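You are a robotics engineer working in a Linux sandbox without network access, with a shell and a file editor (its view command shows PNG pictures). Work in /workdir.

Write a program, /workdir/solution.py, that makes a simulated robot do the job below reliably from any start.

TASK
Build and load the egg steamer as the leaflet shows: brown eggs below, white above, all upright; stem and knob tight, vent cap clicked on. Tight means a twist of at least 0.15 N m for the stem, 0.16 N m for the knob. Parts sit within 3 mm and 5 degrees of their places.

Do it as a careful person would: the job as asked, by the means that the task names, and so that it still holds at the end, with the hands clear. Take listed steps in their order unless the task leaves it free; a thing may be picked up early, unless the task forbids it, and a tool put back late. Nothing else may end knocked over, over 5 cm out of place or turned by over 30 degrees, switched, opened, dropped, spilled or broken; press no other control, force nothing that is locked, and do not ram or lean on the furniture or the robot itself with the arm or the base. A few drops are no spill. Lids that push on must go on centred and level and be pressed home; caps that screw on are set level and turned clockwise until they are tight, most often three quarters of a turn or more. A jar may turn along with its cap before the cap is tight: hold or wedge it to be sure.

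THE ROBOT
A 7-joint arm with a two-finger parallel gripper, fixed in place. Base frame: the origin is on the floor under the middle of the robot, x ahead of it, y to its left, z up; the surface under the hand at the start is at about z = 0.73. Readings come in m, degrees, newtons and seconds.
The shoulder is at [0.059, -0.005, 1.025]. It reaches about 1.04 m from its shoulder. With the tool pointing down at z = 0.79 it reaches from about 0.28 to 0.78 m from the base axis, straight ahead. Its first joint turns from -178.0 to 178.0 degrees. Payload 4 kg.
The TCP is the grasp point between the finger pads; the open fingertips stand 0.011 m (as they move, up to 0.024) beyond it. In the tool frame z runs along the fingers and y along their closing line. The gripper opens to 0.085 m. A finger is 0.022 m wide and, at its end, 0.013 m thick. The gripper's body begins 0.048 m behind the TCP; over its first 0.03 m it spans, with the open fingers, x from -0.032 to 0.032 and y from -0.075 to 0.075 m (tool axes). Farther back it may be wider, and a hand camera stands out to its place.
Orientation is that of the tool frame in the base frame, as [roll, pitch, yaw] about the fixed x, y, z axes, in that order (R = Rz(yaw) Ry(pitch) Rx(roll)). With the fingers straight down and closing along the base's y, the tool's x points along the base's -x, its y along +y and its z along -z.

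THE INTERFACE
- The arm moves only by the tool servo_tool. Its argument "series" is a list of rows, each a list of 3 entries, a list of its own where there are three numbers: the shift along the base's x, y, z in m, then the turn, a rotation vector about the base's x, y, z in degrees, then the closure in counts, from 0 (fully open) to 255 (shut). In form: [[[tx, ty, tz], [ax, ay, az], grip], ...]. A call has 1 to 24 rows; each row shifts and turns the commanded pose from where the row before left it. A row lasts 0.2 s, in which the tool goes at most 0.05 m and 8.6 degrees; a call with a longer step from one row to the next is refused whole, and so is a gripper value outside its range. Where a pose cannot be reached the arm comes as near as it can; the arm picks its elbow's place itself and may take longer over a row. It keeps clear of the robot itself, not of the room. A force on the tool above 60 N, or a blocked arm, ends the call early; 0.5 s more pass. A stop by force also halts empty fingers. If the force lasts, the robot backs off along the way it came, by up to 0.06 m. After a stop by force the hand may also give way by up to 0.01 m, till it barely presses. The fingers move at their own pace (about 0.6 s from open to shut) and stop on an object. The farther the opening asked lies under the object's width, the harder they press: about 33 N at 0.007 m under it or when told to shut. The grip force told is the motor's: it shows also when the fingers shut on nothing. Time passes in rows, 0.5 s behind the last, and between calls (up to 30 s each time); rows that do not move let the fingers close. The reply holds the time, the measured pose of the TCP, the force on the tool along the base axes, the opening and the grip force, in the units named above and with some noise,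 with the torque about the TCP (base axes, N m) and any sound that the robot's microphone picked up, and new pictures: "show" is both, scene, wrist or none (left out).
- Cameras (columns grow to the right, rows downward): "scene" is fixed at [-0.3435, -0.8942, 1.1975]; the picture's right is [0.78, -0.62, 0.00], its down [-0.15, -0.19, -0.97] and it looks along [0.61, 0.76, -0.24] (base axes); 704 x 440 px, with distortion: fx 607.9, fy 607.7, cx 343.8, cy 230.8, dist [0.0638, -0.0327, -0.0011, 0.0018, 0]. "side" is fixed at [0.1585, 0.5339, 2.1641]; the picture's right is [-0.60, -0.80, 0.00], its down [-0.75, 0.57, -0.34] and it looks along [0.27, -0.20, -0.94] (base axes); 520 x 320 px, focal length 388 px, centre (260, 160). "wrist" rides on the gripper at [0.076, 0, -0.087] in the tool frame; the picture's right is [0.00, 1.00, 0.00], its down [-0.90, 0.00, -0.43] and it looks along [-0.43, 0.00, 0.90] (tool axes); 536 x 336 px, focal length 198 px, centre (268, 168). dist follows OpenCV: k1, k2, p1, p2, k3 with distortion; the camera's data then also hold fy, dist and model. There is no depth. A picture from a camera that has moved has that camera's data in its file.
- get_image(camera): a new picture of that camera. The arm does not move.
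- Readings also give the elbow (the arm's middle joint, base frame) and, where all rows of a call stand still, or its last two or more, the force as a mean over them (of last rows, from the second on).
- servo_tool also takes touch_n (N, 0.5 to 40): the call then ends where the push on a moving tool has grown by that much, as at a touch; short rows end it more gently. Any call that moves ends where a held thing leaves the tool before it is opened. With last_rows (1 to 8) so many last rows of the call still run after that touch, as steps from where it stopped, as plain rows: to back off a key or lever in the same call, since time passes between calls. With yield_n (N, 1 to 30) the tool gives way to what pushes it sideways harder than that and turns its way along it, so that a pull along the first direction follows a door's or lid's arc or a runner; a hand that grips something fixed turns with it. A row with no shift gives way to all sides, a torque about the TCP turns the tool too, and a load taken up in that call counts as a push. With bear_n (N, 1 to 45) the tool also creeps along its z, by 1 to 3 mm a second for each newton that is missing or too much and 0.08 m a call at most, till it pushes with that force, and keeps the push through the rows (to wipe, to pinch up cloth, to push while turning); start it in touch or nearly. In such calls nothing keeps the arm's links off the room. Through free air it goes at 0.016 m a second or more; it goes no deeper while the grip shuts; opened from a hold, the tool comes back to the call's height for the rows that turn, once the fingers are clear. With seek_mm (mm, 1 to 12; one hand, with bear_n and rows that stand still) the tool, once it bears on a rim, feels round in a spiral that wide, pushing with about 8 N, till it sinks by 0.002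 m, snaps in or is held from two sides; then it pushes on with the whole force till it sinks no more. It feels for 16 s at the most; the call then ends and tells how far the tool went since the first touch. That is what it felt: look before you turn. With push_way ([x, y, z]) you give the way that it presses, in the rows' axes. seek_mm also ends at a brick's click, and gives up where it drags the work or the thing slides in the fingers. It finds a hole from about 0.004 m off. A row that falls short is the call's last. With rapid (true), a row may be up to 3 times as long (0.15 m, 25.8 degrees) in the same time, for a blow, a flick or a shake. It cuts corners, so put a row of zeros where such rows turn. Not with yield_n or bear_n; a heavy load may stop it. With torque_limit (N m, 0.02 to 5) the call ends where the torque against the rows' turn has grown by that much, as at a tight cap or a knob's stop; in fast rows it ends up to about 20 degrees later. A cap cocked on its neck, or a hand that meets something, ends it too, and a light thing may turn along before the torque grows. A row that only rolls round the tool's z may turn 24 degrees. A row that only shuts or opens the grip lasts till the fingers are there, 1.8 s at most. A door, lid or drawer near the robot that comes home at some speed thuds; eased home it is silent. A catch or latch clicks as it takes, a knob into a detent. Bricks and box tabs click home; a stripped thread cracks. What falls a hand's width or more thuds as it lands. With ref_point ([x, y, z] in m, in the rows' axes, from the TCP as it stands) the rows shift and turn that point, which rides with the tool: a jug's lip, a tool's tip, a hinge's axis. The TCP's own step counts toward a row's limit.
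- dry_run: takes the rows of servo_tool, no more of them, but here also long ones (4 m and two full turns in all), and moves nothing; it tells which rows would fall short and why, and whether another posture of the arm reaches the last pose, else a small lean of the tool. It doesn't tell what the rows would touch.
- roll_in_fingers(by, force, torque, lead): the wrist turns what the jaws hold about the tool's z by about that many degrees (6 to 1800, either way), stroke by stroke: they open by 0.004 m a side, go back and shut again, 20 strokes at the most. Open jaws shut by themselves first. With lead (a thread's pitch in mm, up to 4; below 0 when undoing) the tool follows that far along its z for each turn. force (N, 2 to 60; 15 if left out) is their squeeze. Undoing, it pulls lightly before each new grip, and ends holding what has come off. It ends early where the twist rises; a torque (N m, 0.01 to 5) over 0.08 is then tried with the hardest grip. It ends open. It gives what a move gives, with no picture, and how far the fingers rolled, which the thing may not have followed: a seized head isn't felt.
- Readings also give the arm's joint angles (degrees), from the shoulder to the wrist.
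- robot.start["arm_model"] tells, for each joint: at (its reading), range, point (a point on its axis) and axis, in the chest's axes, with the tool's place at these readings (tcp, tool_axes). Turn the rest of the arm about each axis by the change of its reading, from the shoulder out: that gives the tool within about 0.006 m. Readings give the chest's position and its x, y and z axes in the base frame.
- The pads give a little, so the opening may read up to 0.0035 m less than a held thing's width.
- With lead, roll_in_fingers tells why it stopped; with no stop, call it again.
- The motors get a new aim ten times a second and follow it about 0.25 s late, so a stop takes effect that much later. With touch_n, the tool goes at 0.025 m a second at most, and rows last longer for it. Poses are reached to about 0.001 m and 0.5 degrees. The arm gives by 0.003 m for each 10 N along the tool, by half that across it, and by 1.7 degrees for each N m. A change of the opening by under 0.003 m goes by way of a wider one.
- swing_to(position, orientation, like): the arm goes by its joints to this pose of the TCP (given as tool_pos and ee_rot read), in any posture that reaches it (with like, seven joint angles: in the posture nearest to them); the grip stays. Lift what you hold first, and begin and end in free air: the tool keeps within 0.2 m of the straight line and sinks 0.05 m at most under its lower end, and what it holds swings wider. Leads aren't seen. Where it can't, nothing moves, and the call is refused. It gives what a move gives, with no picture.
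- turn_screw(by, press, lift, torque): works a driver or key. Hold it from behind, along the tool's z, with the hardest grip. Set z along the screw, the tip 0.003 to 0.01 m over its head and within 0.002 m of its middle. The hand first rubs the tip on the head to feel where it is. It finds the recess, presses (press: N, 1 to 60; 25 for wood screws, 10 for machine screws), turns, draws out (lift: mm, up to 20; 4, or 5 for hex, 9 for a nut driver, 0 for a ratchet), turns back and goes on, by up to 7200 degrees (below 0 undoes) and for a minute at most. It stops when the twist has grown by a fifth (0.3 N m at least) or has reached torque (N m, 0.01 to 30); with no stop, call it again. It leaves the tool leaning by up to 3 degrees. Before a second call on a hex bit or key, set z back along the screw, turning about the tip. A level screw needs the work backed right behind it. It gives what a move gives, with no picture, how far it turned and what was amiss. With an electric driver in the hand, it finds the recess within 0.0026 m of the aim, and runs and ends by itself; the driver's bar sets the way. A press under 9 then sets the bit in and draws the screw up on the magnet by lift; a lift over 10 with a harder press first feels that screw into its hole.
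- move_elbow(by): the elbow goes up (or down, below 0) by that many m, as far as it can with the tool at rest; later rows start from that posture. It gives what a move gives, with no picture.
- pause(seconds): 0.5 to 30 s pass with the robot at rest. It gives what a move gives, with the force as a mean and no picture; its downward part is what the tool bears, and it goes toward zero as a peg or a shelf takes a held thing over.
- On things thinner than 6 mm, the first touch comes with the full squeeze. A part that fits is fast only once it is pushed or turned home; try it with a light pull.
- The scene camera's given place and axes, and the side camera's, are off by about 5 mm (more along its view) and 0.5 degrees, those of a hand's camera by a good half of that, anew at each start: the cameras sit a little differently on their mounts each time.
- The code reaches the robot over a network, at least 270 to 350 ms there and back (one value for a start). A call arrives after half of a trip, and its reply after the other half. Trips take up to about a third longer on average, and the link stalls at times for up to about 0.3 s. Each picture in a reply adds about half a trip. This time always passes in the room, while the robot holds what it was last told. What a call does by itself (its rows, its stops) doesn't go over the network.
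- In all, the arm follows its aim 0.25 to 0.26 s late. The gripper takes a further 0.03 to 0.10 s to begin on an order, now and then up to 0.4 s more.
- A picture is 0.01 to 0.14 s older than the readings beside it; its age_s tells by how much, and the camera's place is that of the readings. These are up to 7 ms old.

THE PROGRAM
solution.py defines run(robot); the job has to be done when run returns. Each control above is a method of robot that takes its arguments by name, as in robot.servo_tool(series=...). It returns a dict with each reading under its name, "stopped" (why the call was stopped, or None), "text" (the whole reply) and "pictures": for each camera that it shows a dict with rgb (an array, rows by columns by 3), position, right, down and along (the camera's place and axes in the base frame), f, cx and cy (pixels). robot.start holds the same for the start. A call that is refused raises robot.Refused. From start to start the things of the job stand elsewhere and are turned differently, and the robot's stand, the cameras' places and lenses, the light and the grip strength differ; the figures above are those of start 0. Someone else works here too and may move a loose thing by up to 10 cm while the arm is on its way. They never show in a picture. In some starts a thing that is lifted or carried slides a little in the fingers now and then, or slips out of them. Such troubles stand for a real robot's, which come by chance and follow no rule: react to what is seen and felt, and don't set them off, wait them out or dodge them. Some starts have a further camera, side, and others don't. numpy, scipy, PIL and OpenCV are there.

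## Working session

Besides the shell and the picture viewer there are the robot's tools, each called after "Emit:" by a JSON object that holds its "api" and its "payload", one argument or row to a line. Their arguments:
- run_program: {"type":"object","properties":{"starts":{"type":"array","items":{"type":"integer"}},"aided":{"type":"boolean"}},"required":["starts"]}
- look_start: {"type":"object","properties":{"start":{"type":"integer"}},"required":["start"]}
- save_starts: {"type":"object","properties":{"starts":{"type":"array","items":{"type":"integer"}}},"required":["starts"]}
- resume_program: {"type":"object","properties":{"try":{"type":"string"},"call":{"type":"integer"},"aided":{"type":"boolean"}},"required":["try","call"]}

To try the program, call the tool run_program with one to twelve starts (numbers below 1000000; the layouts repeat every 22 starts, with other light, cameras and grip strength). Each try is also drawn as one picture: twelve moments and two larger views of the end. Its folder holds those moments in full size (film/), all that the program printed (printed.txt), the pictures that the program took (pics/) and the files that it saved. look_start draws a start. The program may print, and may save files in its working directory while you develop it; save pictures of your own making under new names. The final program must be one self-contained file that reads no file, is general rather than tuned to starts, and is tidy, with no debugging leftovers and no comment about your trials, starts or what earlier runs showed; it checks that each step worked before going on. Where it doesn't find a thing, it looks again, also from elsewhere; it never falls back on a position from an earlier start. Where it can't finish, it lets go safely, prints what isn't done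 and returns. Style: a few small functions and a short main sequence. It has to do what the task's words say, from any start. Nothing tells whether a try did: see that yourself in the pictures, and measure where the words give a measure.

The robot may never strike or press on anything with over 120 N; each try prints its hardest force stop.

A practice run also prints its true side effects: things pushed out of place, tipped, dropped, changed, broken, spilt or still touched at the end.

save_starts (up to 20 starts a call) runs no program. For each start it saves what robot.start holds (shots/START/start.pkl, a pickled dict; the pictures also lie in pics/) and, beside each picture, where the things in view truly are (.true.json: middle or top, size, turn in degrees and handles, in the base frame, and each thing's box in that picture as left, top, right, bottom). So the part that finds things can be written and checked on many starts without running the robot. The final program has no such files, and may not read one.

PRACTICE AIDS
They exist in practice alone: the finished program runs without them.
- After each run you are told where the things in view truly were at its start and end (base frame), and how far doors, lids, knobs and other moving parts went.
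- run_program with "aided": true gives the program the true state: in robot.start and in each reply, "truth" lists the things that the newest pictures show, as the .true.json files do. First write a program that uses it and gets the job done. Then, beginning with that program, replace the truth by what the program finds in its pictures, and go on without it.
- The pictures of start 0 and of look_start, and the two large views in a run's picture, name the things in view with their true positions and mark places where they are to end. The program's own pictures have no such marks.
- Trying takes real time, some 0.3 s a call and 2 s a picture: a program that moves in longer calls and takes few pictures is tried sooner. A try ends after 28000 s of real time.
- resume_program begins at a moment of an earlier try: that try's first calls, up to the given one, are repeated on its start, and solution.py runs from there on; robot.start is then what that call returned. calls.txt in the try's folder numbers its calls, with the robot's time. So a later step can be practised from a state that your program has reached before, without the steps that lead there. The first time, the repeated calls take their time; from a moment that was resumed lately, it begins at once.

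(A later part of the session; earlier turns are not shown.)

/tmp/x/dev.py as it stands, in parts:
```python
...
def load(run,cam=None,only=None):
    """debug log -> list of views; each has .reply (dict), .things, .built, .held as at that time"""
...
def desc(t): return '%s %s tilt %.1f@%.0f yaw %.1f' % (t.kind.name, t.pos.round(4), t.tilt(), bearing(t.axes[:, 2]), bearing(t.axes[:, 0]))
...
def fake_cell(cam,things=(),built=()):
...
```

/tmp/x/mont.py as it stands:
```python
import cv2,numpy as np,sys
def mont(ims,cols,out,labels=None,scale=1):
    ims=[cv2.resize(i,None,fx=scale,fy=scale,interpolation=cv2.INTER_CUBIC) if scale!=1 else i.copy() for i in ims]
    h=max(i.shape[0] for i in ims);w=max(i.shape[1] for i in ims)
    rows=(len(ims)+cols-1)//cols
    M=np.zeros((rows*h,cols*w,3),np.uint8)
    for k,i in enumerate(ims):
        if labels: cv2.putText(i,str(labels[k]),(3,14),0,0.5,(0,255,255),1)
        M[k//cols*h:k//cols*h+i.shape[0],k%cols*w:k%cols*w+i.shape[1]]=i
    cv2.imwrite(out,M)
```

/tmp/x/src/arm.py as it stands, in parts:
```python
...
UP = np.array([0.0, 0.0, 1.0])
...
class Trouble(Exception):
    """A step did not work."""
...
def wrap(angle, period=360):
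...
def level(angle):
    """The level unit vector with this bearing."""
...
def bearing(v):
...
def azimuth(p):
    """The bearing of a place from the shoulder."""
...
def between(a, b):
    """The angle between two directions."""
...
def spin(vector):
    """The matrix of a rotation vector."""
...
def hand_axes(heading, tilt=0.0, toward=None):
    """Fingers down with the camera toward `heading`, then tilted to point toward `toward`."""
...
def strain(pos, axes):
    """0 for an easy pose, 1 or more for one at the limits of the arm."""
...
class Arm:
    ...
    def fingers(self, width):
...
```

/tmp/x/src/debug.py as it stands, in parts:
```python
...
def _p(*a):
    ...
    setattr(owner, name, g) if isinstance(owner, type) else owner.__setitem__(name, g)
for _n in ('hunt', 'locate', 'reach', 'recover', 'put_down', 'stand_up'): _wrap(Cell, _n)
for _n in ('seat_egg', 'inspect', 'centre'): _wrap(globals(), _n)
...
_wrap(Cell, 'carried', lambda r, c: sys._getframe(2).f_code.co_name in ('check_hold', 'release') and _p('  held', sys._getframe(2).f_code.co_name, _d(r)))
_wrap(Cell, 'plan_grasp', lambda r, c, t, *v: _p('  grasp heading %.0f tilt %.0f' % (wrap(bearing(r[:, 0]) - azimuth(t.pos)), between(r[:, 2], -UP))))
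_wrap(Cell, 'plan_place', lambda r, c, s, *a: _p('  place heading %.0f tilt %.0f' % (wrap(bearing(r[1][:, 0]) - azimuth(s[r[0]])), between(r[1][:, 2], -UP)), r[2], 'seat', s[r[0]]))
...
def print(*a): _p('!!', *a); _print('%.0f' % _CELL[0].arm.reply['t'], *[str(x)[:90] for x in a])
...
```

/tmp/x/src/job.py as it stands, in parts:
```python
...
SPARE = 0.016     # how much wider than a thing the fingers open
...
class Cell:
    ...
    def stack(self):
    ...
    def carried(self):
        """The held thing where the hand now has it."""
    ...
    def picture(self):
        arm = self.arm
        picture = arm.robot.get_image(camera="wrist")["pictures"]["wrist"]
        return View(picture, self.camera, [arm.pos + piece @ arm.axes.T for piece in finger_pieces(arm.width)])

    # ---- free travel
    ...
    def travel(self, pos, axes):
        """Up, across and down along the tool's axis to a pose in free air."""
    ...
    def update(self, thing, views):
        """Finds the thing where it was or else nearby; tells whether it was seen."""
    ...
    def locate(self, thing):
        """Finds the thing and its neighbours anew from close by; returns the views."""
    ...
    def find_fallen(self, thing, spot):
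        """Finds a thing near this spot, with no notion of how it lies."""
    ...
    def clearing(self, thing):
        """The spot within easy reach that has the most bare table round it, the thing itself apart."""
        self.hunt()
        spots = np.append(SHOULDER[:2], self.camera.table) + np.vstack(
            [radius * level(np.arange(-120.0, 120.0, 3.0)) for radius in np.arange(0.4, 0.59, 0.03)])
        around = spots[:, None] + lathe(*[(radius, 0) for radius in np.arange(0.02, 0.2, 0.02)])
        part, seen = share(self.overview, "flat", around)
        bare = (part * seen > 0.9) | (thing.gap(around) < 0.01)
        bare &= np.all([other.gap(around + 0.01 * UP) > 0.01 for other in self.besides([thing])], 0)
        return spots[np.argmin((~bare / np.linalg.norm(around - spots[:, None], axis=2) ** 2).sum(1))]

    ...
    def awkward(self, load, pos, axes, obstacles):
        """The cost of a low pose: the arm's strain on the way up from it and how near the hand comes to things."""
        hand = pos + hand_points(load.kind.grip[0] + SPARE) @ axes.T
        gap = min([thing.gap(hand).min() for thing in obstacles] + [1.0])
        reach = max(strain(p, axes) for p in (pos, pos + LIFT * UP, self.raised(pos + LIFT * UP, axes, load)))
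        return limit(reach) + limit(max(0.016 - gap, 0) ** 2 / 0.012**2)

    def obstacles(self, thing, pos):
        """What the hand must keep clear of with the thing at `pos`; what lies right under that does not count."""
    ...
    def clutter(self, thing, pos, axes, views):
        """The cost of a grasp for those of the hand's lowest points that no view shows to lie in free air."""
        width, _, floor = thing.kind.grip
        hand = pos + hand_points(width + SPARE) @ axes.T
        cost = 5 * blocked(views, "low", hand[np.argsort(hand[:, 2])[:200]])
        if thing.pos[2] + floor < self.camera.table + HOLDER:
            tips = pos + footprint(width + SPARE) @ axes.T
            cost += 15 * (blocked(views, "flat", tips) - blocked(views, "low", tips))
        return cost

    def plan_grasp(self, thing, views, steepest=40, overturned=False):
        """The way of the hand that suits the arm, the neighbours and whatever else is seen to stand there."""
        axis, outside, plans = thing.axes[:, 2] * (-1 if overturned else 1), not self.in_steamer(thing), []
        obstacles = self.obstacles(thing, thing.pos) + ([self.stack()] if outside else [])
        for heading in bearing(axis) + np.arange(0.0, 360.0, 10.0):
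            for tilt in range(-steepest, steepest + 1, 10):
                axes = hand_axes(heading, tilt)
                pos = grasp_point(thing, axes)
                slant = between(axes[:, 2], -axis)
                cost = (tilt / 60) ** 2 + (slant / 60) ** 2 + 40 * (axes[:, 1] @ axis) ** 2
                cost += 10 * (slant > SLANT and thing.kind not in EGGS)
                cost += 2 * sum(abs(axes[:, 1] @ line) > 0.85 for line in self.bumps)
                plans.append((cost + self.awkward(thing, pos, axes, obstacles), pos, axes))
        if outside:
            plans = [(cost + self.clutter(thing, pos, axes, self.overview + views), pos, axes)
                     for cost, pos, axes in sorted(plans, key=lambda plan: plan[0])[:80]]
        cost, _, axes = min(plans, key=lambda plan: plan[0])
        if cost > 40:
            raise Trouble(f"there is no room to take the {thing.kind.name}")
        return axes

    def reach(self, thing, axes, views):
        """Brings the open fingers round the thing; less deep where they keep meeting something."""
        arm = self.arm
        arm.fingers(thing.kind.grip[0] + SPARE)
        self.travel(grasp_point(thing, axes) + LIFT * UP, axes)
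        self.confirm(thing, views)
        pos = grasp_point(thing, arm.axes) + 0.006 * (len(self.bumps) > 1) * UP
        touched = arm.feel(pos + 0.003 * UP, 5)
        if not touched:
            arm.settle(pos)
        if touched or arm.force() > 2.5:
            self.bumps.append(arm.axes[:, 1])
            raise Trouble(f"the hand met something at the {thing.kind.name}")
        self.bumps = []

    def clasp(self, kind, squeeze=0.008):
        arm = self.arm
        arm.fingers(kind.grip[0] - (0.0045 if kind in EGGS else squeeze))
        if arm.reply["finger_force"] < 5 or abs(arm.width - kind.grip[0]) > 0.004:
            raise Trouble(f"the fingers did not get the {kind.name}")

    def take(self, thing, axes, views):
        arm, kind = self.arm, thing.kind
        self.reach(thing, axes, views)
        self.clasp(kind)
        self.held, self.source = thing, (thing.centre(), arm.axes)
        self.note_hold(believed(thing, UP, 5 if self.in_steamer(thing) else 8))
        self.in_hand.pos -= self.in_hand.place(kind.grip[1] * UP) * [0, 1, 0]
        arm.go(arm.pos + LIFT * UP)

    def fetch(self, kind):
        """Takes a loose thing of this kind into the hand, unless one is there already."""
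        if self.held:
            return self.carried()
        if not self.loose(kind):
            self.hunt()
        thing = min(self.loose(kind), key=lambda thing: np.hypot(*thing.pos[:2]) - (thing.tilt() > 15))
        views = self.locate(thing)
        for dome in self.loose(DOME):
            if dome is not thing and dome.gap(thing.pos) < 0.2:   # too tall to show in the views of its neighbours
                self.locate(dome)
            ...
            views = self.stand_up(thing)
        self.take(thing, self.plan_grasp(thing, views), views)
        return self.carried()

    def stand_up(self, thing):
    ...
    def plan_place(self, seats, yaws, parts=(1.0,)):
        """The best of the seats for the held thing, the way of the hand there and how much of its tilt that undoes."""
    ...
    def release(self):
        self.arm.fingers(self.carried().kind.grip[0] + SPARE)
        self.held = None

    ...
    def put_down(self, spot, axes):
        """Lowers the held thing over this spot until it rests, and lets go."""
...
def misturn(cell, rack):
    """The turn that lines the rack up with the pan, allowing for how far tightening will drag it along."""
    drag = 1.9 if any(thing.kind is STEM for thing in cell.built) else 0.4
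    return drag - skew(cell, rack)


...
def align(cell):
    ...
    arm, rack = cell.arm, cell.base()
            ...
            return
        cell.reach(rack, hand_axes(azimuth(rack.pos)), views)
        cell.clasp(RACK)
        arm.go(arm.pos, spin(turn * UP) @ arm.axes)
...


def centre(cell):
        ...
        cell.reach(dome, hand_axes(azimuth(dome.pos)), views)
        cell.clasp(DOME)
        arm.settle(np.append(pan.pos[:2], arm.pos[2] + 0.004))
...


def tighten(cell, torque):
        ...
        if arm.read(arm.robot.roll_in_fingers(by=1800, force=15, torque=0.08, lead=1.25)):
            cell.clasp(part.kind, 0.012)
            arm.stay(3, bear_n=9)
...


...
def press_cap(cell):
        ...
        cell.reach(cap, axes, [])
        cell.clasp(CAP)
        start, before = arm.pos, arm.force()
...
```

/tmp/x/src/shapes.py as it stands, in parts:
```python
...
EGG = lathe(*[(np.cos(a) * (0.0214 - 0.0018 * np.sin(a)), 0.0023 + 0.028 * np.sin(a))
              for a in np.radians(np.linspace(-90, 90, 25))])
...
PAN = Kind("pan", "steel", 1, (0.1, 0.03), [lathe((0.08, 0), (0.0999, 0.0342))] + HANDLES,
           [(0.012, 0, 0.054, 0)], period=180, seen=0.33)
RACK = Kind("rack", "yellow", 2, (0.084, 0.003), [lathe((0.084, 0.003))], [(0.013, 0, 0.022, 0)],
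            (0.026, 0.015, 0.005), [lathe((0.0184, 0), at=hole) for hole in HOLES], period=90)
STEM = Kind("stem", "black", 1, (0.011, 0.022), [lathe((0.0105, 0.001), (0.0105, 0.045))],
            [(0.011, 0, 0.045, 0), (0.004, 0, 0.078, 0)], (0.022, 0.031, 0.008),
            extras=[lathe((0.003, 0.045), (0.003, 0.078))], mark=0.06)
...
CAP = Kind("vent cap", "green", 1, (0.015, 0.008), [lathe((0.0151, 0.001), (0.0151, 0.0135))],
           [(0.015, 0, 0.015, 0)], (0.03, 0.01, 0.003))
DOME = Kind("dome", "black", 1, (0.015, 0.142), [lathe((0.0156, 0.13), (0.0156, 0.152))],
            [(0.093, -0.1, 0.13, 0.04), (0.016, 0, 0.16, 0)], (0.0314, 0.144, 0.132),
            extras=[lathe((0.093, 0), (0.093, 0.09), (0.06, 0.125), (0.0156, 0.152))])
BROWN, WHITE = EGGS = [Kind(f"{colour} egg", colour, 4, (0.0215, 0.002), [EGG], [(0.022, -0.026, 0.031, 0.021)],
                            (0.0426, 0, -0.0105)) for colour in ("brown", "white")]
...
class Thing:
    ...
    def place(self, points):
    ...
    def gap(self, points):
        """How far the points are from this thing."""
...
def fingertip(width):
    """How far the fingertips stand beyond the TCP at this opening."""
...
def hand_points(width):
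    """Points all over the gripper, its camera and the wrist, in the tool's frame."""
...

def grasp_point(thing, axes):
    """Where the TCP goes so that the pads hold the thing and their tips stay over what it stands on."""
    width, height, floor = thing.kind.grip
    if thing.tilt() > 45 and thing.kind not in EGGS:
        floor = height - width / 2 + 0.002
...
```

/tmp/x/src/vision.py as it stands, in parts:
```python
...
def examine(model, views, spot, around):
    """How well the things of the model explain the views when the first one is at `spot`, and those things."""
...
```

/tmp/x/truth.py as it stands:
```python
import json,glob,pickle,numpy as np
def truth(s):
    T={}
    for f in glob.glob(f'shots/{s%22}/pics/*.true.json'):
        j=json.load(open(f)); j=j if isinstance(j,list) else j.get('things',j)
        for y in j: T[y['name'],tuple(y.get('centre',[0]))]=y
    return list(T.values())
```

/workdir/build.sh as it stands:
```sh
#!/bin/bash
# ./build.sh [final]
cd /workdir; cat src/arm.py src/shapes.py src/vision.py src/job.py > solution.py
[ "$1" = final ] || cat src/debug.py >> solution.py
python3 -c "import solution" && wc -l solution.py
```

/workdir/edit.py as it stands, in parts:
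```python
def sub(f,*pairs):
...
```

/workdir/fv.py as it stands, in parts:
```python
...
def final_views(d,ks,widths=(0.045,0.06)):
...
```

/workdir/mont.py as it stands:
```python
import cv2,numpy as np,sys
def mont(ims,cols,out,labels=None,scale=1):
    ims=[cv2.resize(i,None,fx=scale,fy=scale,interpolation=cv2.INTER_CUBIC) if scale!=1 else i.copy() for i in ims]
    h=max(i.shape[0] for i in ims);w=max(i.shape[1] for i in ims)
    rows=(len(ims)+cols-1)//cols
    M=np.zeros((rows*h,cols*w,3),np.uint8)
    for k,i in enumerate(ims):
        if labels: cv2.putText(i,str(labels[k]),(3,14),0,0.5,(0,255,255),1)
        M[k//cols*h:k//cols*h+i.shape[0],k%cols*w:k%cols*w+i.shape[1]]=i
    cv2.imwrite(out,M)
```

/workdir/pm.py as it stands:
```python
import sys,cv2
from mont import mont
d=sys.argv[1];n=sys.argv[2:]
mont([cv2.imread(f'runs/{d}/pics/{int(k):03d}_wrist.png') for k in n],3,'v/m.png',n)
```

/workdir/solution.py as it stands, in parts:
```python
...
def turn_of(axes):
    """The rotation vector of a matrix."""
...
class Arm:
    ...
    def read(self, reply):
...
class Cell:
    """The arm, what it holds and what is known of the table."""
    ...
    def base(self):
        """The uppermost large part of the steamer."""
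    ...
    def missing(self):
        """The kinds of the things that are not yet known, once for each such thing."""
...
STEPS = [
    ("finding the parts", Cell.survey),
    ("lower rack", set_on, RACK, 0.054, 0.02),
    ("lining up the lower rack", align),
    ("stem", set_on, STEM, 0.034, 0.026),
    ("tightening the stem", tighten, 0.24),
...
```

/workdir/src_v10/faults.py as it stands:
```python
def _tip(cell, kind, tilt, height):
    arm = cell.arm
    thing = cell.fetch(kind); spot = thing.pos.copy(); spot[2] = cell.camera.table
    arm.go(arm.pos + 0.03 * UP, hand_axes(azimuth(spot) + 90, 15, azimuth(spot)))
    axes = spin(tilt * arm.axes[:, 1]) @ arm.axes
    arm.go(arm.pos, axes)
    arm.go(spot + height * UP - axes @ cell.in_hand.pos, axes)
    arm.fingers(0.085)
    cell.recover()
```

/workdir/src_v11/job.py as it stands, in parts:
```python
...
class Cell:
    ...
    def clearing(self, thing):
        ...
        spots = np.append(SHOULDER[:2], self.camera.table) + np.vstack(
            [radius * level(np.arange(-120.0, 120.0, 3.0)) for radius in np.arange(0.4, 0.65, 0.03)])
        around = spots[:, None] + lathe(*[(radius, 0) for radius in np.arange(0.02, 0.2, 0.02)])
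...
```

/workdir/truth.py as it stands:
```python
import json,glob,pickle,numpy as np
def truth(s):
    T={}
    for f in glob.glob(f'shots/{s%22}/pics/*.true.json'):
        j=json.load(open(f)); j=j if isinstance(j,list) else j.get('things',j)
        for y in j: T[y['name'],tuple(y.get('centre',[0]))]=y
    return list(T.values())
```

```bash
cd /workdir && cat t36.py | head -30; python3 t36.py 036 037 2>&1 | tail -30
```

```text
import re,glob,sys,numpy as np
RX=r'fit (\w+) (\d+)v (\d+)t q ([\d.]+) ([a-z ]+) \[([^\]]*)\] tilt ([\d.]+)@(\S+) yaw (\S+)(?: TRUE \[([^\]]*)\] yaw (\S+) tilt (\S+))?'
rows=[]
for f in sorted(sum([glob.glob(f'runs/{a}_*/trace.txt') for a in sys.argv[1:]],[])):
    pend=[];pick=hand=None;ht=0;xx=None
    for l in open(f):
        m=re.search(r'place heading (\S+) tilt (\S+)',l)
        if m: ht=float(m[2]);hand=None
        m=re.search(r'held release (\w+) egg \[([^\]]*)\]',l)
        if m and hand and pick: pend.append((np.array(m[2].split(),float),m[1],pick,hand,ht))
        m=re.search(RX,l)
        if not m or not m[5].endswith('egg'): continue
        p=np.array(m[6].split(),float);v=(float(m[7]),float(m[8]),float(m[12] or 'nan'),p,float(m[4]))
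        if m[1]=='confirm': pick=v
        if m[1]=='check_hold' and hand is None: hand=v
        if m[1]=='load_eggs':
            c=[x for x in pend if np.linalg.norm(x[0]-p)<.01]
            if c: x=c[-1];rows.append((f[5:17],x[1],int(np.linalg.norm((x[2][3]-p)[:2])<.12),x[2][0],x[2][2],x[2][4],x[3][0],x[3][2],x[4],v[0],v[2]));pend=[y for y in pend if np.linalg.norm(y[0]-p)>=.01]
print('run colour reseat pickest picktrue q handfit handtrue handtilt finalmeas finaltrue')
for r in rows:
    if r[2] or r[3]>3.3 or r[4]>0: print(*r)
036_start138 brown 1 1.7 1.0 0.76 1.6 0.0 0.0 1.3 1.0
036_start138 brown 1 2.0 1.0 0.81 0.6 1.0 0.0 1.5 1.0
036_start138 brown 1 3.0 3.0 0.79 1.2 2.0 1.0 2.2 2.0
036_start138 brown 1 1.9 0.0 0.71 0.7 0.0 1.0 0.3 0.0
036_start138 brown 1 0.8 1.0 0.78 1.0 1.0 0.0 0.9 1.0
036_start138 brown 1 1.4 1.0 0.78 0.3 1.0 0.0 1.4 1.0
036_start138 brown 1 2.1 2.0 0.72 1.0 1.0 0.0 1.1 2.0
036_start138 brown 1 2.5 0.0 0.76 1.5 1.0 1.0 2.1 1.0
036_start138 brown 1 1.9 0.0 0.78 1.6 1.0 0.0 1.7 1.0
036_start138 brown 1 2.9 1.0 0.8 0.9 1.0 1.0 1.9 1.0
036_start138 brown 1 2.0 2.0 0.8 1.5 2.0 0.0 2.6 2.0
036_start138 brown 1 1.8 1.0 0.74 0.3 1.0 0.0 0.6 1.0
036_start138 brown 1 1.6 1.0 0.77 1.0 1.0 0.0 1.7 1.0
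036_start138 brown 1 1.3 1.0 0.81 1.0 1.0 0.0 2.0 1.0
036_start138 brown 1 2.5 2.0 0.83 0.8 2.0 1.0 3.0 2.0
036_start138 brown 1 2.0 1.0 0.71 1.3 0.0 0.0 0.3 0.0
036_start138 brown 1 1.5 1.0 0.8 1.0 1.0 0.0 2.5 1.0
036_start138 brown 1 1.5 1.0 0.8 0.6 1.0 0.0 1.9 1.0
036_start138 brown 1 1.7 2.0 0.8 0.9 1.0 0.0 2.4 1.0
037_start139 brown 1 3.2 1.0 0.77 1.5 1.0 10.0 2.8 1.0
037_start139 white 1 15.8 15.0 0.77 1.5 1.0 16.0 1.9 1.0
037_start139 white 0 3.4 0.0 0.93 1.0 1.0 20.0 4.3 0.0
037_start141 white 1 43.9 45.0 0.9 0.5 1.0 44.0 2.5 1.0
037_start144 brown 0 5.1 0.0 0.88 1.0 2.0 18.0 6.0 2.0
037_start144 brown 1 2.3 2.0 0.79 1.8 1.0 0.0 4.0 1.0
037_start148 white 1 36.7 37.0 0.75 0.3 0.0 27.0 0.5 0.0
037_start149 brown 0 4.1 0.0 0.91 1.3 1.0 9.0 1.7 2.0
037_start149 white 0 11.7 10.0 0.94 1.0 2.0 12.0 2.5 2.0
037_start149 white 0 2.1 1.0 0.89 3.0 1.0 0.0 0.6 1.0
037_start150 brown 1 18.8 19.0 0.76 1.8 1.0 19.0 2.8 1.0
```

```bash
cd /workdir
grep -h "Setback\|has left\|left the tool" runs/03[1-7]_*/printed.txt runs/042_*/printed.txt | sed 's/^[0-9]* //' | cut -c1-90 | sed 's/row [0-9]*/row N/' | sort | uniq -c | sort -rn; cat src/faults.py; cat mkfault.sh
```

```text
     24 Setback: the arm was stopped (stopped in row N: the held thing left the tool; the commande
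     15 Setback: not found: brown egg
      7 Setback: the hand met something at the knob
      5 Setback: there is no room to take the brown egg
      5 Setback: the white egg is not where it was
      5 Setback: not found: white egg
      4 Setback: the vent cap did not come to rest in its place
      4 Setback: the fingers did not get the rack
      3 Setback: the rack is not where it was
      3 Setback: the brown egg is not where it was
      3 Setback: the brown egg is not to be seen
      3 Setback: not found: vent cap
      2 Setback: the white egg has left the fingers
      2 Setback: the hand met something at the brown egg
      2 Setback: the brown eggs do not all stand upright
      2 Setback: the brown egg has left the fingers
      2 Setback: the brown egg did not come to rest in its hole
      1 Setback: there is no room to set the white egg down
      1 Setback: the white eggs do not all stand upright
      1 Setback: the white egg is not to be seen
      1 Setback: the vent cap is not to be seen
      1 Setback: the knob is not where it was
      1 Setback: the fingers did not get the vent cap
      1 Setback: the dome has left the fingers
      1 Setback: the arm was stopped (stopped in row N: the held thing left the tool; the command
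      1 Setback: the arm did not reach a pose
      1 Setback: it found no way there; nothing moved


def _lay(cell, kind):
    thing = cell.loose(kind)[0]; home = np.append(thing.pos[:2], cell.camera.table); spot = cell.clearing(thing)
    views = cell.locate(thing)
    if thing.tilt() > 45: return
    cell.take(thing, cell.plan_grasp(thing, views), views); cell.put_down(spot, cell.plan_tip(spot)); views = cell.find_fallen(thing, spot)
    cell.take(thing, cell.plan_grasp(thing, views, 40, True), views)
    cell.in_hand = upended(cell.in_hand); axes = cell.plan_tip(spot); cell.in_hand = upended(cell.in_hand)
    cell.put_down(spot, axes); cell.find_fallen(thing, spot)
def _head(cell, kind):
    thing = cell.loose(kind)[0]; home = np.append(thing.pos[:2], cell.camera.table)
    G = globals(); oh, co = on_head, contrast
    G['on_head'] = lambda t, v: t.tilt() < 45 and co(upended(t), v) > 0.7
    G['contrast'] = lambda t, v: -co(t, v)
    try:
        views = cell.stand_up(thing)
    finally:
        G['on_head'], G['contrast'] = oh, co
    cell.take(thing, cell.plan_grasp(thing, views, 0), views); cell.put_down(home, cell.plan_tip(home)); cell.find_fallen(thing, home)
_HOME = {}
def _note(cell):
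    for t in cell.things: _HOME[t.kind] = t.pos.copy()
def _right(cell, kind):
    thing = cell.fetch(kind); home = _HOME[kind]; cell.put_down(home, cell.plan_tip(home)); cell.find_fallen(thing, home)
./build.sh && cat src/faults.py >> solution.py && echo "$1
_ALL = list(STEPS)" >> solution.py && python3 -c "import solution"
```

```bash
cd /workdir && cat > t61.py <<'E'
# final true tilts of the eggs
import pickle,glob,sys,numpy as np,collections
C=collections.Counter()
for d in sorted(sum([glob.glob(f'runs/{a}_*/') for a in sys.argv[1:]],[])):
    fs=sorted(glob.glob(d+'log?.pkl'))
    if not fs: continue
    R=[r for f in fs[-2:] for r in pickle.load(open(f,'rb'))][-8:];E={}
    for r in R:
        for t in r['truth'] or []:
            if t['name']=='large egg': E[tuple(np.round(np.array(t['centre'])/.02))]=t['tilt']
    print(d[5:-1],sorted(E.values()));C.update(E.values())
print(sorted(C.items()))
E
python3 t61.py 031 032 036 037; grep -l "left the" runs/03[1-7]_*/trace.txt | wc -l; for f in runs/03[1267]_*/trace.txt; do grep -B3 -A0 "!! Setback.*\(left the\)" $f | grep -e '#' | tail -1 | cut -c1-110 | sed "s|^|${f:5:12} |"; done | grep '#'
```

```text
031_start100 [0, 0, 0, 1, 1, 1, 1, 2]
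031_start101 [0, 0, 0, 1, 1, 1, 1, 2]
031_start103 [0, 0, 1, 1, 1, 1, 1, 1]
031_start89 [0, 0, 0, 0, 1, 1, 3, 4]
031_start90 [0, 0, 0, 0, 0, 0, 1, 1]
031_start92 [0, 0, 0, 0, 0, 0, 0, 1]
031_start93 [0, 0, 0, 0, 0, 0, 0, 2]
031_start94 [0, 0, 0, 1, 1, 1, 1, 2]
031_start95 [0, 0, 0, 1, 1, 1, 1, 2]
031_start96 [0, 0, 0, 0, 0, 1, 1, 1]
031_start97 [0, 0, 0, 0, 0, 0, 1, 1]
031_start99 [0, 0, 0, 1, 1, 1, 2, 3]
032_start104 [0, 0, 0, 0, 0, 2, 2, 3]
032_start105 [0, 0, 0, 0, 0, 1, 1, 1]
032_start106 [0, 0, 0, 0, 0, 0, 1, 1]
032_start107 [0, 0, 0, 0, 0, 0, 1, 1]
032_start108 [0, 0, 0, 0, 1, 1, 1, 1]
032_start109 [0, 0, 0, 0, 0, 1, 1, 1]
032_start110 [0, 0, 0, 1, 1, 1, 3, 4]
032_start111 [0, 0, 0, 0, 0, 0, 1, 2]
032_start112 [0, 0, 0, 0, 0, 0, 1, 1]
032_start113 [0, 0, 0, 0, 0, 0, 1, 1]
032_start114 [0, 0, 0, 0, 0, 0, 0, 93]
032_start124 [0, 0, 0, 0, 0, 0, 1, 2]
036_start127 [0, 0, 0, 0, 0, 0, 0, 2]
036_start128 [0, 0, 0, 0, 0, 1, 1, 1]
036_start129 [0, 0, 0, 1, 1, 1, 1, 1]
036_start130 [0, 0, 0, 0, 0, 1, 1, 1]
036_start131 [0, 0, 0, 0, 1, 1, 93, 93]
036_start132 [0, 0, 0, 0, 0, 1, 1, 1]
036_start133 [0, 0, 0, 0, 0, 1, 1, 2]
036_start134 [0, 0, 0, 0, 0, 1, 1, 3]
036_start135 [0, 0, 0, 0, 0, 1, 1, 1]
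036_start136 [0, 0, 0, 0, 0, 0, 1, 1]
036_start137 [0, 0, 0, 0, 0, 1, 1, 1]
036_start138 [0, 0, 0, 0, 0, 0, 1, 1]
037_start139 [0, 0, 0, 0, 0, 1, 1, 1]
037_start140 [0, 0, 0, 0, 1, 1, 1, 104]
037_start141 [0, 0, 1, 1, 1, 1, 1, 1]
037_start142 [0, 0, 0, 0, 1, 1, 1, 1]
037_start143 [0, 0, 0, 0, 0, 0, 1, 1]
037_start144 [0, 0, 0, 0, 0, 0, 0, 1]
037_start145 [0, 0, 0, 0, 0, 0, 1, 1]
037_start146 [0, 1, 1, 1, 1, 1, 1, 2]
037_start147 [0, 0, 0, 0, 0, 0, 1, 1]
037_start148 [0, 0, 0, 0, 1, 1, 2, 2]
037_start149 [0, 1, 1, 1, 1, 1, 1, 2]
037_start150 [0, 0, 1, 1, 1, 1, 1, 2]
[(0, 226), (1, 130), (2, 17), (3, 5), (4, 2), (93, 3), (104, 1)]
15
031_start101 1398.7      #638 st 3  [0.5636, 0.57, 0.8319] F [0.2, -0.3, 0.7] Mz -0.01 w 0.0377 0.0 q [38, 65, -17, 42, 2, 
031_start89/ 1771.8      #819 st 3  [0.7483, -0.1122, 0.9472] F [-0.9, 0.3, 0.3] Mz 0.03 w 0.0227 0.1 q [-5, 52, 11, 45, -9
031_start99/  698.2      #345 st 2  [0.4711, 0.4647, 0.8361] F [0.0, -1.5, 0.1] Mz 0.03 w 0.0385 0.1 q [50, 53, 4, 62, -4, 
032_start104 1707.3      #789 st 20  [0.4586, -0.296, 0.9813] F [0.1, 0.0, 0.3] Mz 0.02 w 0.0227 0.1 q [-49, 30, -20, 80, 1
032_start108 1460.9      #682 st 2  [0.6893, -0.0864, 0.9478] F [-0.9, 0.6, -0.7] Mz 0.0 w 0.0237 0.1 q [-1, 42, 16, 65, -1
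032_start111 1777.8      #797 st 24  [0.4733, 0.5975, 0.8277] F [0.6, 0.1, 1.0] Mz -0.04 w 0.0378 0.1 q [73, 58, 18, 62, 14
032_start114  635.9      #319 st 1  [0.4106, 0.4718, 0.8209] F [-0.5, 0.0, 0.2] Mz -0.01 w 0.0382 0.1 q [47, 50, -12, 72, 1
032_start124 1334.3      #578 st 3  [0.5106, -0.0889, 0.8356] F [0.6, 0.2, 0.0] Mz -0.01 w 0.0374 0.6 q [-15, 35, -6, 101, 
036_start127  564.1      #260 st 3  [0.4285, 0.3303, 0.8424] F [-1.1, 0.5, -0.5] Mz 0.03 w 0.0396 1.0 q [50, 38, 14, 94, -1
036_start129 1502.2      #793 st 6  [0.5251, 0.0916, 0.9558] F [-0.8, 0.2, 0.1] Mz -0.03 w 0.0375 0.2 q [25, 27, 22, 89, -1
036_start131  578.8      #253 st 24  [0.5988, 0.3499, 0.9532] F [0.5, 0.1, -1.1] Mz 0.0 w 0.0385 0.0 q [39, 43, 13, 61, -11
037_start147 1613.7      #740 st 15  [0.524, -0.0703, 0.9875] F [-0.7, 0.2, 0.8] Mz -0.01 w 0.022 0.1 q [-11, 25, -3, 86, 1
037_start148 1722.7      #801 st 3  [0.6471, -0.179, 0.9467] F [-1.1, 0.1, 0.9] Mz 0.01 w 0.0235 0.1 q [-10, 39, 15, 71, -1
037_start149 1362.5      #597 st 3  [0.4928, 0.2672, 0.8353] F [-0.6, 0.0, 0.0] Mz -0.01 w 0.0383 0.0 q [24, 41, -13, 90, 1
```

```bash
cd /workdir && python3 - <<'E'
from truth import truth
import numpy as np
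for s in range(22):
    T=truth(s);h=[t for t in T if t['name']=='egg holder'];p=[t for t in T if t['name']=='steamer pan'][0]
    if h: print(s,h[0],'d %.3f'%np.hypot(*np.subtract(h[0]['centre'],p['centre'])[:2])) if s<3 else print(s,'d %.3f'%np.hypot(*np.subtract(h[0]['centre'],p['centre'])[:2]),end=' | ')
E
python3 t60.py 042_start159; python3 - <<'E'
from fv import *
d='042_start159'
cam,V=final_views(d,(309,312,315,318,321,325))
pan=Thing(PAN,np.array([.429,.088,.73]),spin(-91*UP))
print(examine([Thing(BROWN,np.array([.379,.207,.756]),np.eye(3))],V,np.array([.379,.207,.756]),[pan])[0], desc(examine([Thing(BROWN,np.array([.379,.207,.756]),np.eye(3))],V,np.array([.379,.207,.756]),[pan])[1][0]))
E
```

```text
0 {'name': 'egg holder', 'centre': [0.503, 0.37, 0.74], 'size': [0.258, 0.134, 0.02], 'yaw': -90.0, 'tilt': 0, 'foot_top_z': [0.73, 0.75], 'box': [246, 244, 345, 283]} d 0.284
2 {'name': 'egg holder', 'centre': [0.516, 0.354, 0.74], 'size': [0.258, 0.134, 0.02], 'yaw': -85.0, 'tilt': 0, 'foot_top_z': [0.73, 0.75], 'box': [219, 252, 337, 298]} d 0.275
5 d 0.274 | 6 d 0.309 | 8 d 0.277 | 10 d 0.274 | 14 d 0.280 | 15 d 0.273 | 17 d 0.282 | 19 d 0.286 | 20 d 0.274 | 21 d 0.278 | 0.9496190427589047 [0.0014 0.0009 0.0001] [0.187  0.226  0.1106] 0.7304500047262799
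0.7939806546289715 brown egg [0.3803 0.2075 0.7523] tilt 104.1@-149 yaw -79.3
```

```bash
cd /workdir && cat > t62.py <<'E'
# which grasps fit round an egg that lies against the pan / holder?
from dev import *
rng=np.random.default_rng(1)
pan=Thing(PAN,np.array([.429,.088,.73]),spin(-91*UP));hc=np.array([.423,.364,.74]);hR=spin(-87*UP)
stem=Thing(STEM,np.array([.429,.088,.772]),np.eye(3))
def holder(P): return np.linalg.norm(np.maximum(abs((P-hc)@hR)-[.129,.067,.01],0),axis=-1)
def truepan(P):
    o=(P-pan.pos)@pan.axes;r=np.hypot(o[:,0],o[:,1]);w=(r-.08-np.minimum(o[:,2],.0342)*.58)
    return np.minimum(np.hypot(np.maximum(w,0)*.87,np.maximum(o[:,2]-.0342,0)),np.linalg.norm(np.maximum(abs(abs(o)-[.11,0,.0235])-[.012,.0244,.0025],0),axis=-1))
def egg_at(p,h):
    t=Thing(BROWN,np.r_[p,.7515],spin(97*level(h)));return t
eggs=[Thing(BROWN,np.array([.3803,.2075,.7518]),spin(104*level(-149+90)))]
while len(eggs)<60:
    a=rng.uniform(20,160);p=pan.pos[:2]+rng.uniform(.11,.17)*level(a)[:2];e=egg_at(p,rng.uniform(0,360));P=e.place(EGG)
    g=min(holder(P).min(),truepan(P).min())
    if 0.0002<g<.003: eggs.append(e)
def feasible(e,headings,tilts,sides,depth,spare):
    best=-1,
    for h in headings:
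      for t in tilts:
        for s in sides:
            ax=hand_axes(bearing(e.axes[:,2])+h,t);ax=spin(s*level(bearing(e.axes[:,2])+h))@ax
            w=round(.0426+.0134*(ax[:,1]@e.axes[:,2])**2,3)
            pos=e.pos-ax[:,2]*(fingertip(w)-depth)
            H=pos+hand_points(w+spare)@ax.T;H=H[H[:,2]<.86];H2=pos+hand_points(w)@ax.T
            if max(strain(pos,ax),strain(pos+.2*UP,ax))>1: continue
            g=min(pan.gap(H).min(),stem.gap(H).min(),holder(H).min(),H[:,2].min()-.73,H2[:,2].min()-.73)
            if g>best[0]: best=(g,h,t,s)
    return best
F={'cross':([0,10,-10,180,170,190],range(-40,41,20),[0],.0105,.016),
   'any':(range(0,360,15),(-20,0,20),[0],.0105,.016),
   'any,spare8':(range(0,360,15),(-20,0,20),[0],.0105,.008),
   'any,spare8,d5':(range(0,360,15),(-20,0,20),[0],.005,.008),
   'any,spare8,d5,side':(range(0,360,15),(0,),[-20,-10,0,10,20],.005,.008),
   'any,spare16,d5,side':(range(0,360,15),(0,),[-20,-10,0,10,20],.005,.016),
   'any,spare8,d3,side':(range(0,360,15),(0,),[-25,-20,-10,0,10,20,25],.003,.008)}
for n,f in F.items():
    B=[feasible(e,*f) for e in eggs];print(n,'%d of %d'%(sum(b[0]>.002 for b in B),len(B)),np.round(B[0],4),flush=True)
E
time python3 t62.py
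```

```text
cross 22 of 60 [  0. 180. -40.   0.]
any 53 of 60 [ 0.0016 75.      0.      0.    ]
any,spare8 54 of 60 [  0.0007 270.     -20.       0.    ]
any,spare8,d5 54 of 60 [  0.0008 270.      20.       0.    ]
any,spare8,d5,side 57 of 60 [  0.   0.   0. -20.]
any,spare16,d5,side 56 of 60 [ 0.0016 75.      0.      0.    ]
any,spare8,d3,side 57 of 60 [ 0.0007 90.      0.      0.    ]
real	0m23.530s
user	0m23.545s
sys	0m0.204s
```

```bash
cd /workdir && cat edit.py && cat > e_tmp.py <<'E'
from edit import *
sub('src/shapes.py',
('''def grasp_point(thing, axes):
    """Where the TCP goes so that the pads hold the thing and their tips stay over what it stands on."""
    width, height, floor = thing.kind.grip
''','''def breadth(thing, axes):
    """How wide the thing is between the pads; an egg is the wider, the more they close along its axis."""
    return thing.kind.grip[0] + (thing.kind in EGGS) * round(0.0134 * (axes[:, 1] @ thing.axes[:, 2]) ** 2, 3)


def grasp_point(thing, axes):
    """Where the TCP goes so that the pads hold the thing and their tips stay over what it stands on."""
    width, (_, height, floor) = breadth(thing, axes), thing.kind.grip
'''))
sub('src/job.py',
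('np.arange(0.4, 0.65, 0.03)','np.arange(0.4, 0.59, 0.03)'),
('drag = 1.9 if','drag = 1.4 if'),
('''        hand = pos + hand_points(load.kind.grip[0] + SPARE) @ axes.T
        gap =''','''        hand = pos + hand_points(breadth(load, self.arm.axes if self.held else axes) + SPARE) @ axes.T
        gap ='''),
('''        width, _, floor = thing.kind.grip
        hand = pos + hand_points(width + SPARE) @ axes.T''','''        width, floor = breadth(thing, axes), thing.kind.grip[2]
        hand = pos + hand_points(width + SPARE) @ axes.T'''),
('''                cost = (tilt / 60) ** 2 + (slant / 60) ** 2 + 40 * (axes[:, 1] @ axis) ** 2
''','''                cost = (tilt / 60) ** 2 + (slant / 60) ** 2
                cost += min(40 * (axes[:, 1] @ axis) ** 2, 3 if outside and thing.kind in EGGS else 40)
'''),
('''        arm.fingers(thing.kind.grip[0] + SPARE)
        self.travel(grasp_point''','''        arm.fingers(breadth(thing, axes) + SPARE)
        self.travel(grasp_point'''),
('''    def clasp(self, kind, squeeze=0.008):
        arm = self.arm
        arm.fingers(kind.grip[0] - (0.0045 if kind in EGGS else squeeze))
        if arm.reply["finger_force"] < 5 or abs(arm.width - kind.grip[0]) > 0.004:
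            raise Trouble(f"the fingers did not get the {kind.name}")
''','''    def clasp(self, thing, squeeze=0.008):
        arm, width = self.arm, breadth(thing, self.arm.axes)
        arm.fingers(width - (0.0045 if thing.kind in EGGS else squeeze))
        if arm.reply["finger_force"] < 5 or abs(arm.width - width) > 0.004:
            raise Trouble(f"the fingers did not get the {thing.kind.name}")
'''),
('''        arm, kind = self.arm, thing.kind
        self.reach(thing, axes, views)
        self.clasp(kind)
''','''        arm = self.arm
        self.reach(thing, axes, views)
        self.clasp(thing)
'''),
('self.in_hand.place(kind.grip[1] * UP) * [0, 1, 0]','self.in_hand.place(thing.kind.grip[1] * UP) * [0, 1, 0]'),
('''        self.take(thing, self.plan_grasp(thing, views), views)
        return self.carried()
''','''        axes = self.plan_grasp(thing, views)
        if breadth(thing, axes) > kind.grip[0] + 0.0015:
            views = self.lay_open(thing)
            axes = self.plan_grasp(thing, views)
        self.take(thing, axes, views)
        return self.carried()

    def lay_open(self, egg):
        """Brings an egg that is too hemmed in to be held by its sides to a clear spot; returns views of it there."""
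        spot, views = self.clearing(egg), self.locate(egg)
        self.take(egg, self.plan_grasp(egg, views), views)
        _, axes, _ = self.plan_place([spot + 0.022 * UP], np.arange(0.0, 360.0, 15.0), (0.0,))
        self.put_down(spot, axes)
        return self.find_fallen(egg, spot)
'''),
('self.arm.fingers(self.carried().kind.grip[0] + SPARE)','self.arm.fingers(breadth(self.carried(), self.arm.axes) + SPARE)'),
('cell.clasp(RACK)','cell.clasp(rack)'),('cell.clasp(DOME)','cell.clasp(dome)'),('cell.clasp(part.kind, 0.012)','cell.clasp(part, 0.012)'),('cell.clasp(CAP)','cell.clasp(cap)'))
sub('src/debug.py',("'put_down', 'stand_up')","'put_down', 'stand_up', 'lay_open')"),
("_p('  grasp heading %.0f tilt %.0f' % (wrap(bearing(r[:, 0]) - azimuth(t.pos)), between(r[:, 2], -UP)))","_p('  grasp heading %.0f tilt %.0f breadth %.4f' % (wrap(bearing(r[:, 0]) - azimuth(t.pos)), between(r[:, 2], -UP), breadth(t, r)))"))
E
python3 e_tmp.py && ./build.sh && cat > t63.py <<'E'
from fv import *
d='042_start159'
cam,V=final_views(d,(321,325));_,O=final_views(d,(49,53,58,63,67))
pan=Thing(PAN,np.array([.429,.088,.73]),spin(-91*UP));rack=Thing(RACK,np.array([.429,.088,.75]),spin(-91*UP));stem=Thing(STEM,np.array([.429,.088,.772]),np.eye(3))
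egg=examine([Thing(BROWN,np.array([.379,.207,.756]),np.eye(3))],final_views(d,(309,312,315,318,321,325))[1],np.array([.379,.207,.756]),[pan])[1][0]
c=fake_cell(cam,[pan,rack,stem,egg],[pan,rack,stem]);c.overview=O;c.bumps=[]
for h in range(0,360,10):
    ax=hand_axes(bearing(egg.axes[:,2])+h,0);pos=grasp_point(egg,ax)
    print(h,'%.3f'%breadth(egg,ax),'%.1f %.1f'%(c.awkward(egg,pos,ax,c.obstacles(egg,egg.pos)+[c.stack()]),c.clutter(egg,pos,ax,O+V)),end=' | ')
ax=c.plan_grasp(egg,V);print('\n',bearing(ax[:,0])-bearing(egg.axes[:,2]),between(ax[:,2],-UP),breadth(egg,ax))
E
python3 t63.py
```

```text
def sub(f,*pairs):
    s=open(f).read()
    for a,b in pairs:
        assert s.count(a)==1,(f,a,s.count(a))
        s=s.replace(a,b)
    open(f,'w').write(s)
def cut(f,a,b,new):
    s=open(f).read();i=s.index(a);j=s.index(b,i) if b else len(s)
    open(f,'w').write(s[:i]+new+s[j:])
1376 solution.py
0 0.043 171.1 3.7 | 10 0.043 142.2 2.0 | 20 0.044 104.5 0.9 | 30 0.046 80.5 0.3 | 40 0.048 80.2 0.6 | 50 0.050 80.1 0.4 | 60 0.052 80.0 0.4 | 70 0.054 79.9 1.0 | 80 0.055 1.2 2.6 | 90 0.056 0.5 4.1 | 100 0.055 0.5 5.8 | 110 0.054 1.0 6.2 | 120 0.052 62.1 6.5 | 130 0.050 79.9 6.7 | 140 0.048 79.9 6.9 | 150 0.046 79.9 7.2 | 160 0.044 79.9 6.3 | 170 0.043 79.9 5.0 | 180 0.043 79.9 3.7 | 190 0.043 79.9 1.9 | 200 0.044 79.9 0.9 | 210 0.046 79.9 0.4 | 220 0.048 79.9 0.5 | 230 0.050 79.9 0.6 | 240 0.052 79.9 0.4 | 250 0.054 79.9 1.1 | 260 0.055 79.9 2.7 | 270 0.056 1.0 4.1 | 280 0.055 0.5 5.8 | 290 0.054 11.4 6.2 | 300 0.052 79.9 6.5 | 310 0.050 80.0 6.8 | 320 0.048 80.2 6.9 | 330 0.046 80.4 7.2 | 340 0.044 93.3 6.2 | 350 0.043 128.8 5.0 | 
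 80.0 9.999999999999998 0.054599999999999996
```

```bash
cd /workdir && cat > src/faults2.py <<'E'


_RNG = np.random.default_rng(); _DROPS = {}; _BAND = (0.03, 0.17); _TIMES = 1
_carry = Cell.carry_egg
def _drop(cell, pos, axes):
    arm, egg = cell.arm, cell.held
    key = len(cell.built)
    if _DROPS.get(key, 0) >= _TIMES or np.linalg.norm((arm.pos - cell.base().pos)[:2]) < 0.17: return _carry(cell, pos, axes)
    def move(poses):
        del arm.move
        far = np.array([np.linalg.norm((p - cell.base().pos)[:2]) for p, _ in poses]); want = _RNG.uniform(*_BAND)
        k = int(np.argmax(far <= max(want, far.min())))
        steps = [[(p - q).tolist(), turn_of(a @ b.T).tolist(), arm.grip] for (p, a), (q, b) in zip(poses, [(arm.pos, arm.axes)] + poses)][:k + 1]
        arm.grip = 90
        for s in steps[-2:]: s[2] = 90
        steps += [[[0, 0, 0], [0, 0, 0], 90]] * 3
        cutat = len(steps) % 24
        for part in [steps[:cutat]] + [steps[i:i + 24] for i in range(cutat, len(steps), 24)]:
            if part: arm.read(arm.robot.servo_tool(series=part))
        _DROPS[key] = _DROPS.get(key, 0) + 1
        raise Trouble('DROP at r %.3f' % np.linalg.norm((arm.pos - cell.base().pos)[:2]))
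    arm.move = move
    _carry(cell, pos, axes)
Cell.carry_egg = _drop
_hunt = Cell.hunt
def _lossy(cell):
    try: _hunt(cell)
    except Trouble:
        for kind in cell.missing(): kind.count -= 1; print('LOST', kind.name)
        raise
Cell.hunt = _lossy
E
./build.sh && cat src/faults2.py >> solution.py && cat >> solution.py <<'E'
del STEPS[6:]
_BAND = (0.07, 0.17)
_ALL = list(STEPS)
E
python3 -c "import solution"
```

```text
1376 solution.py
```

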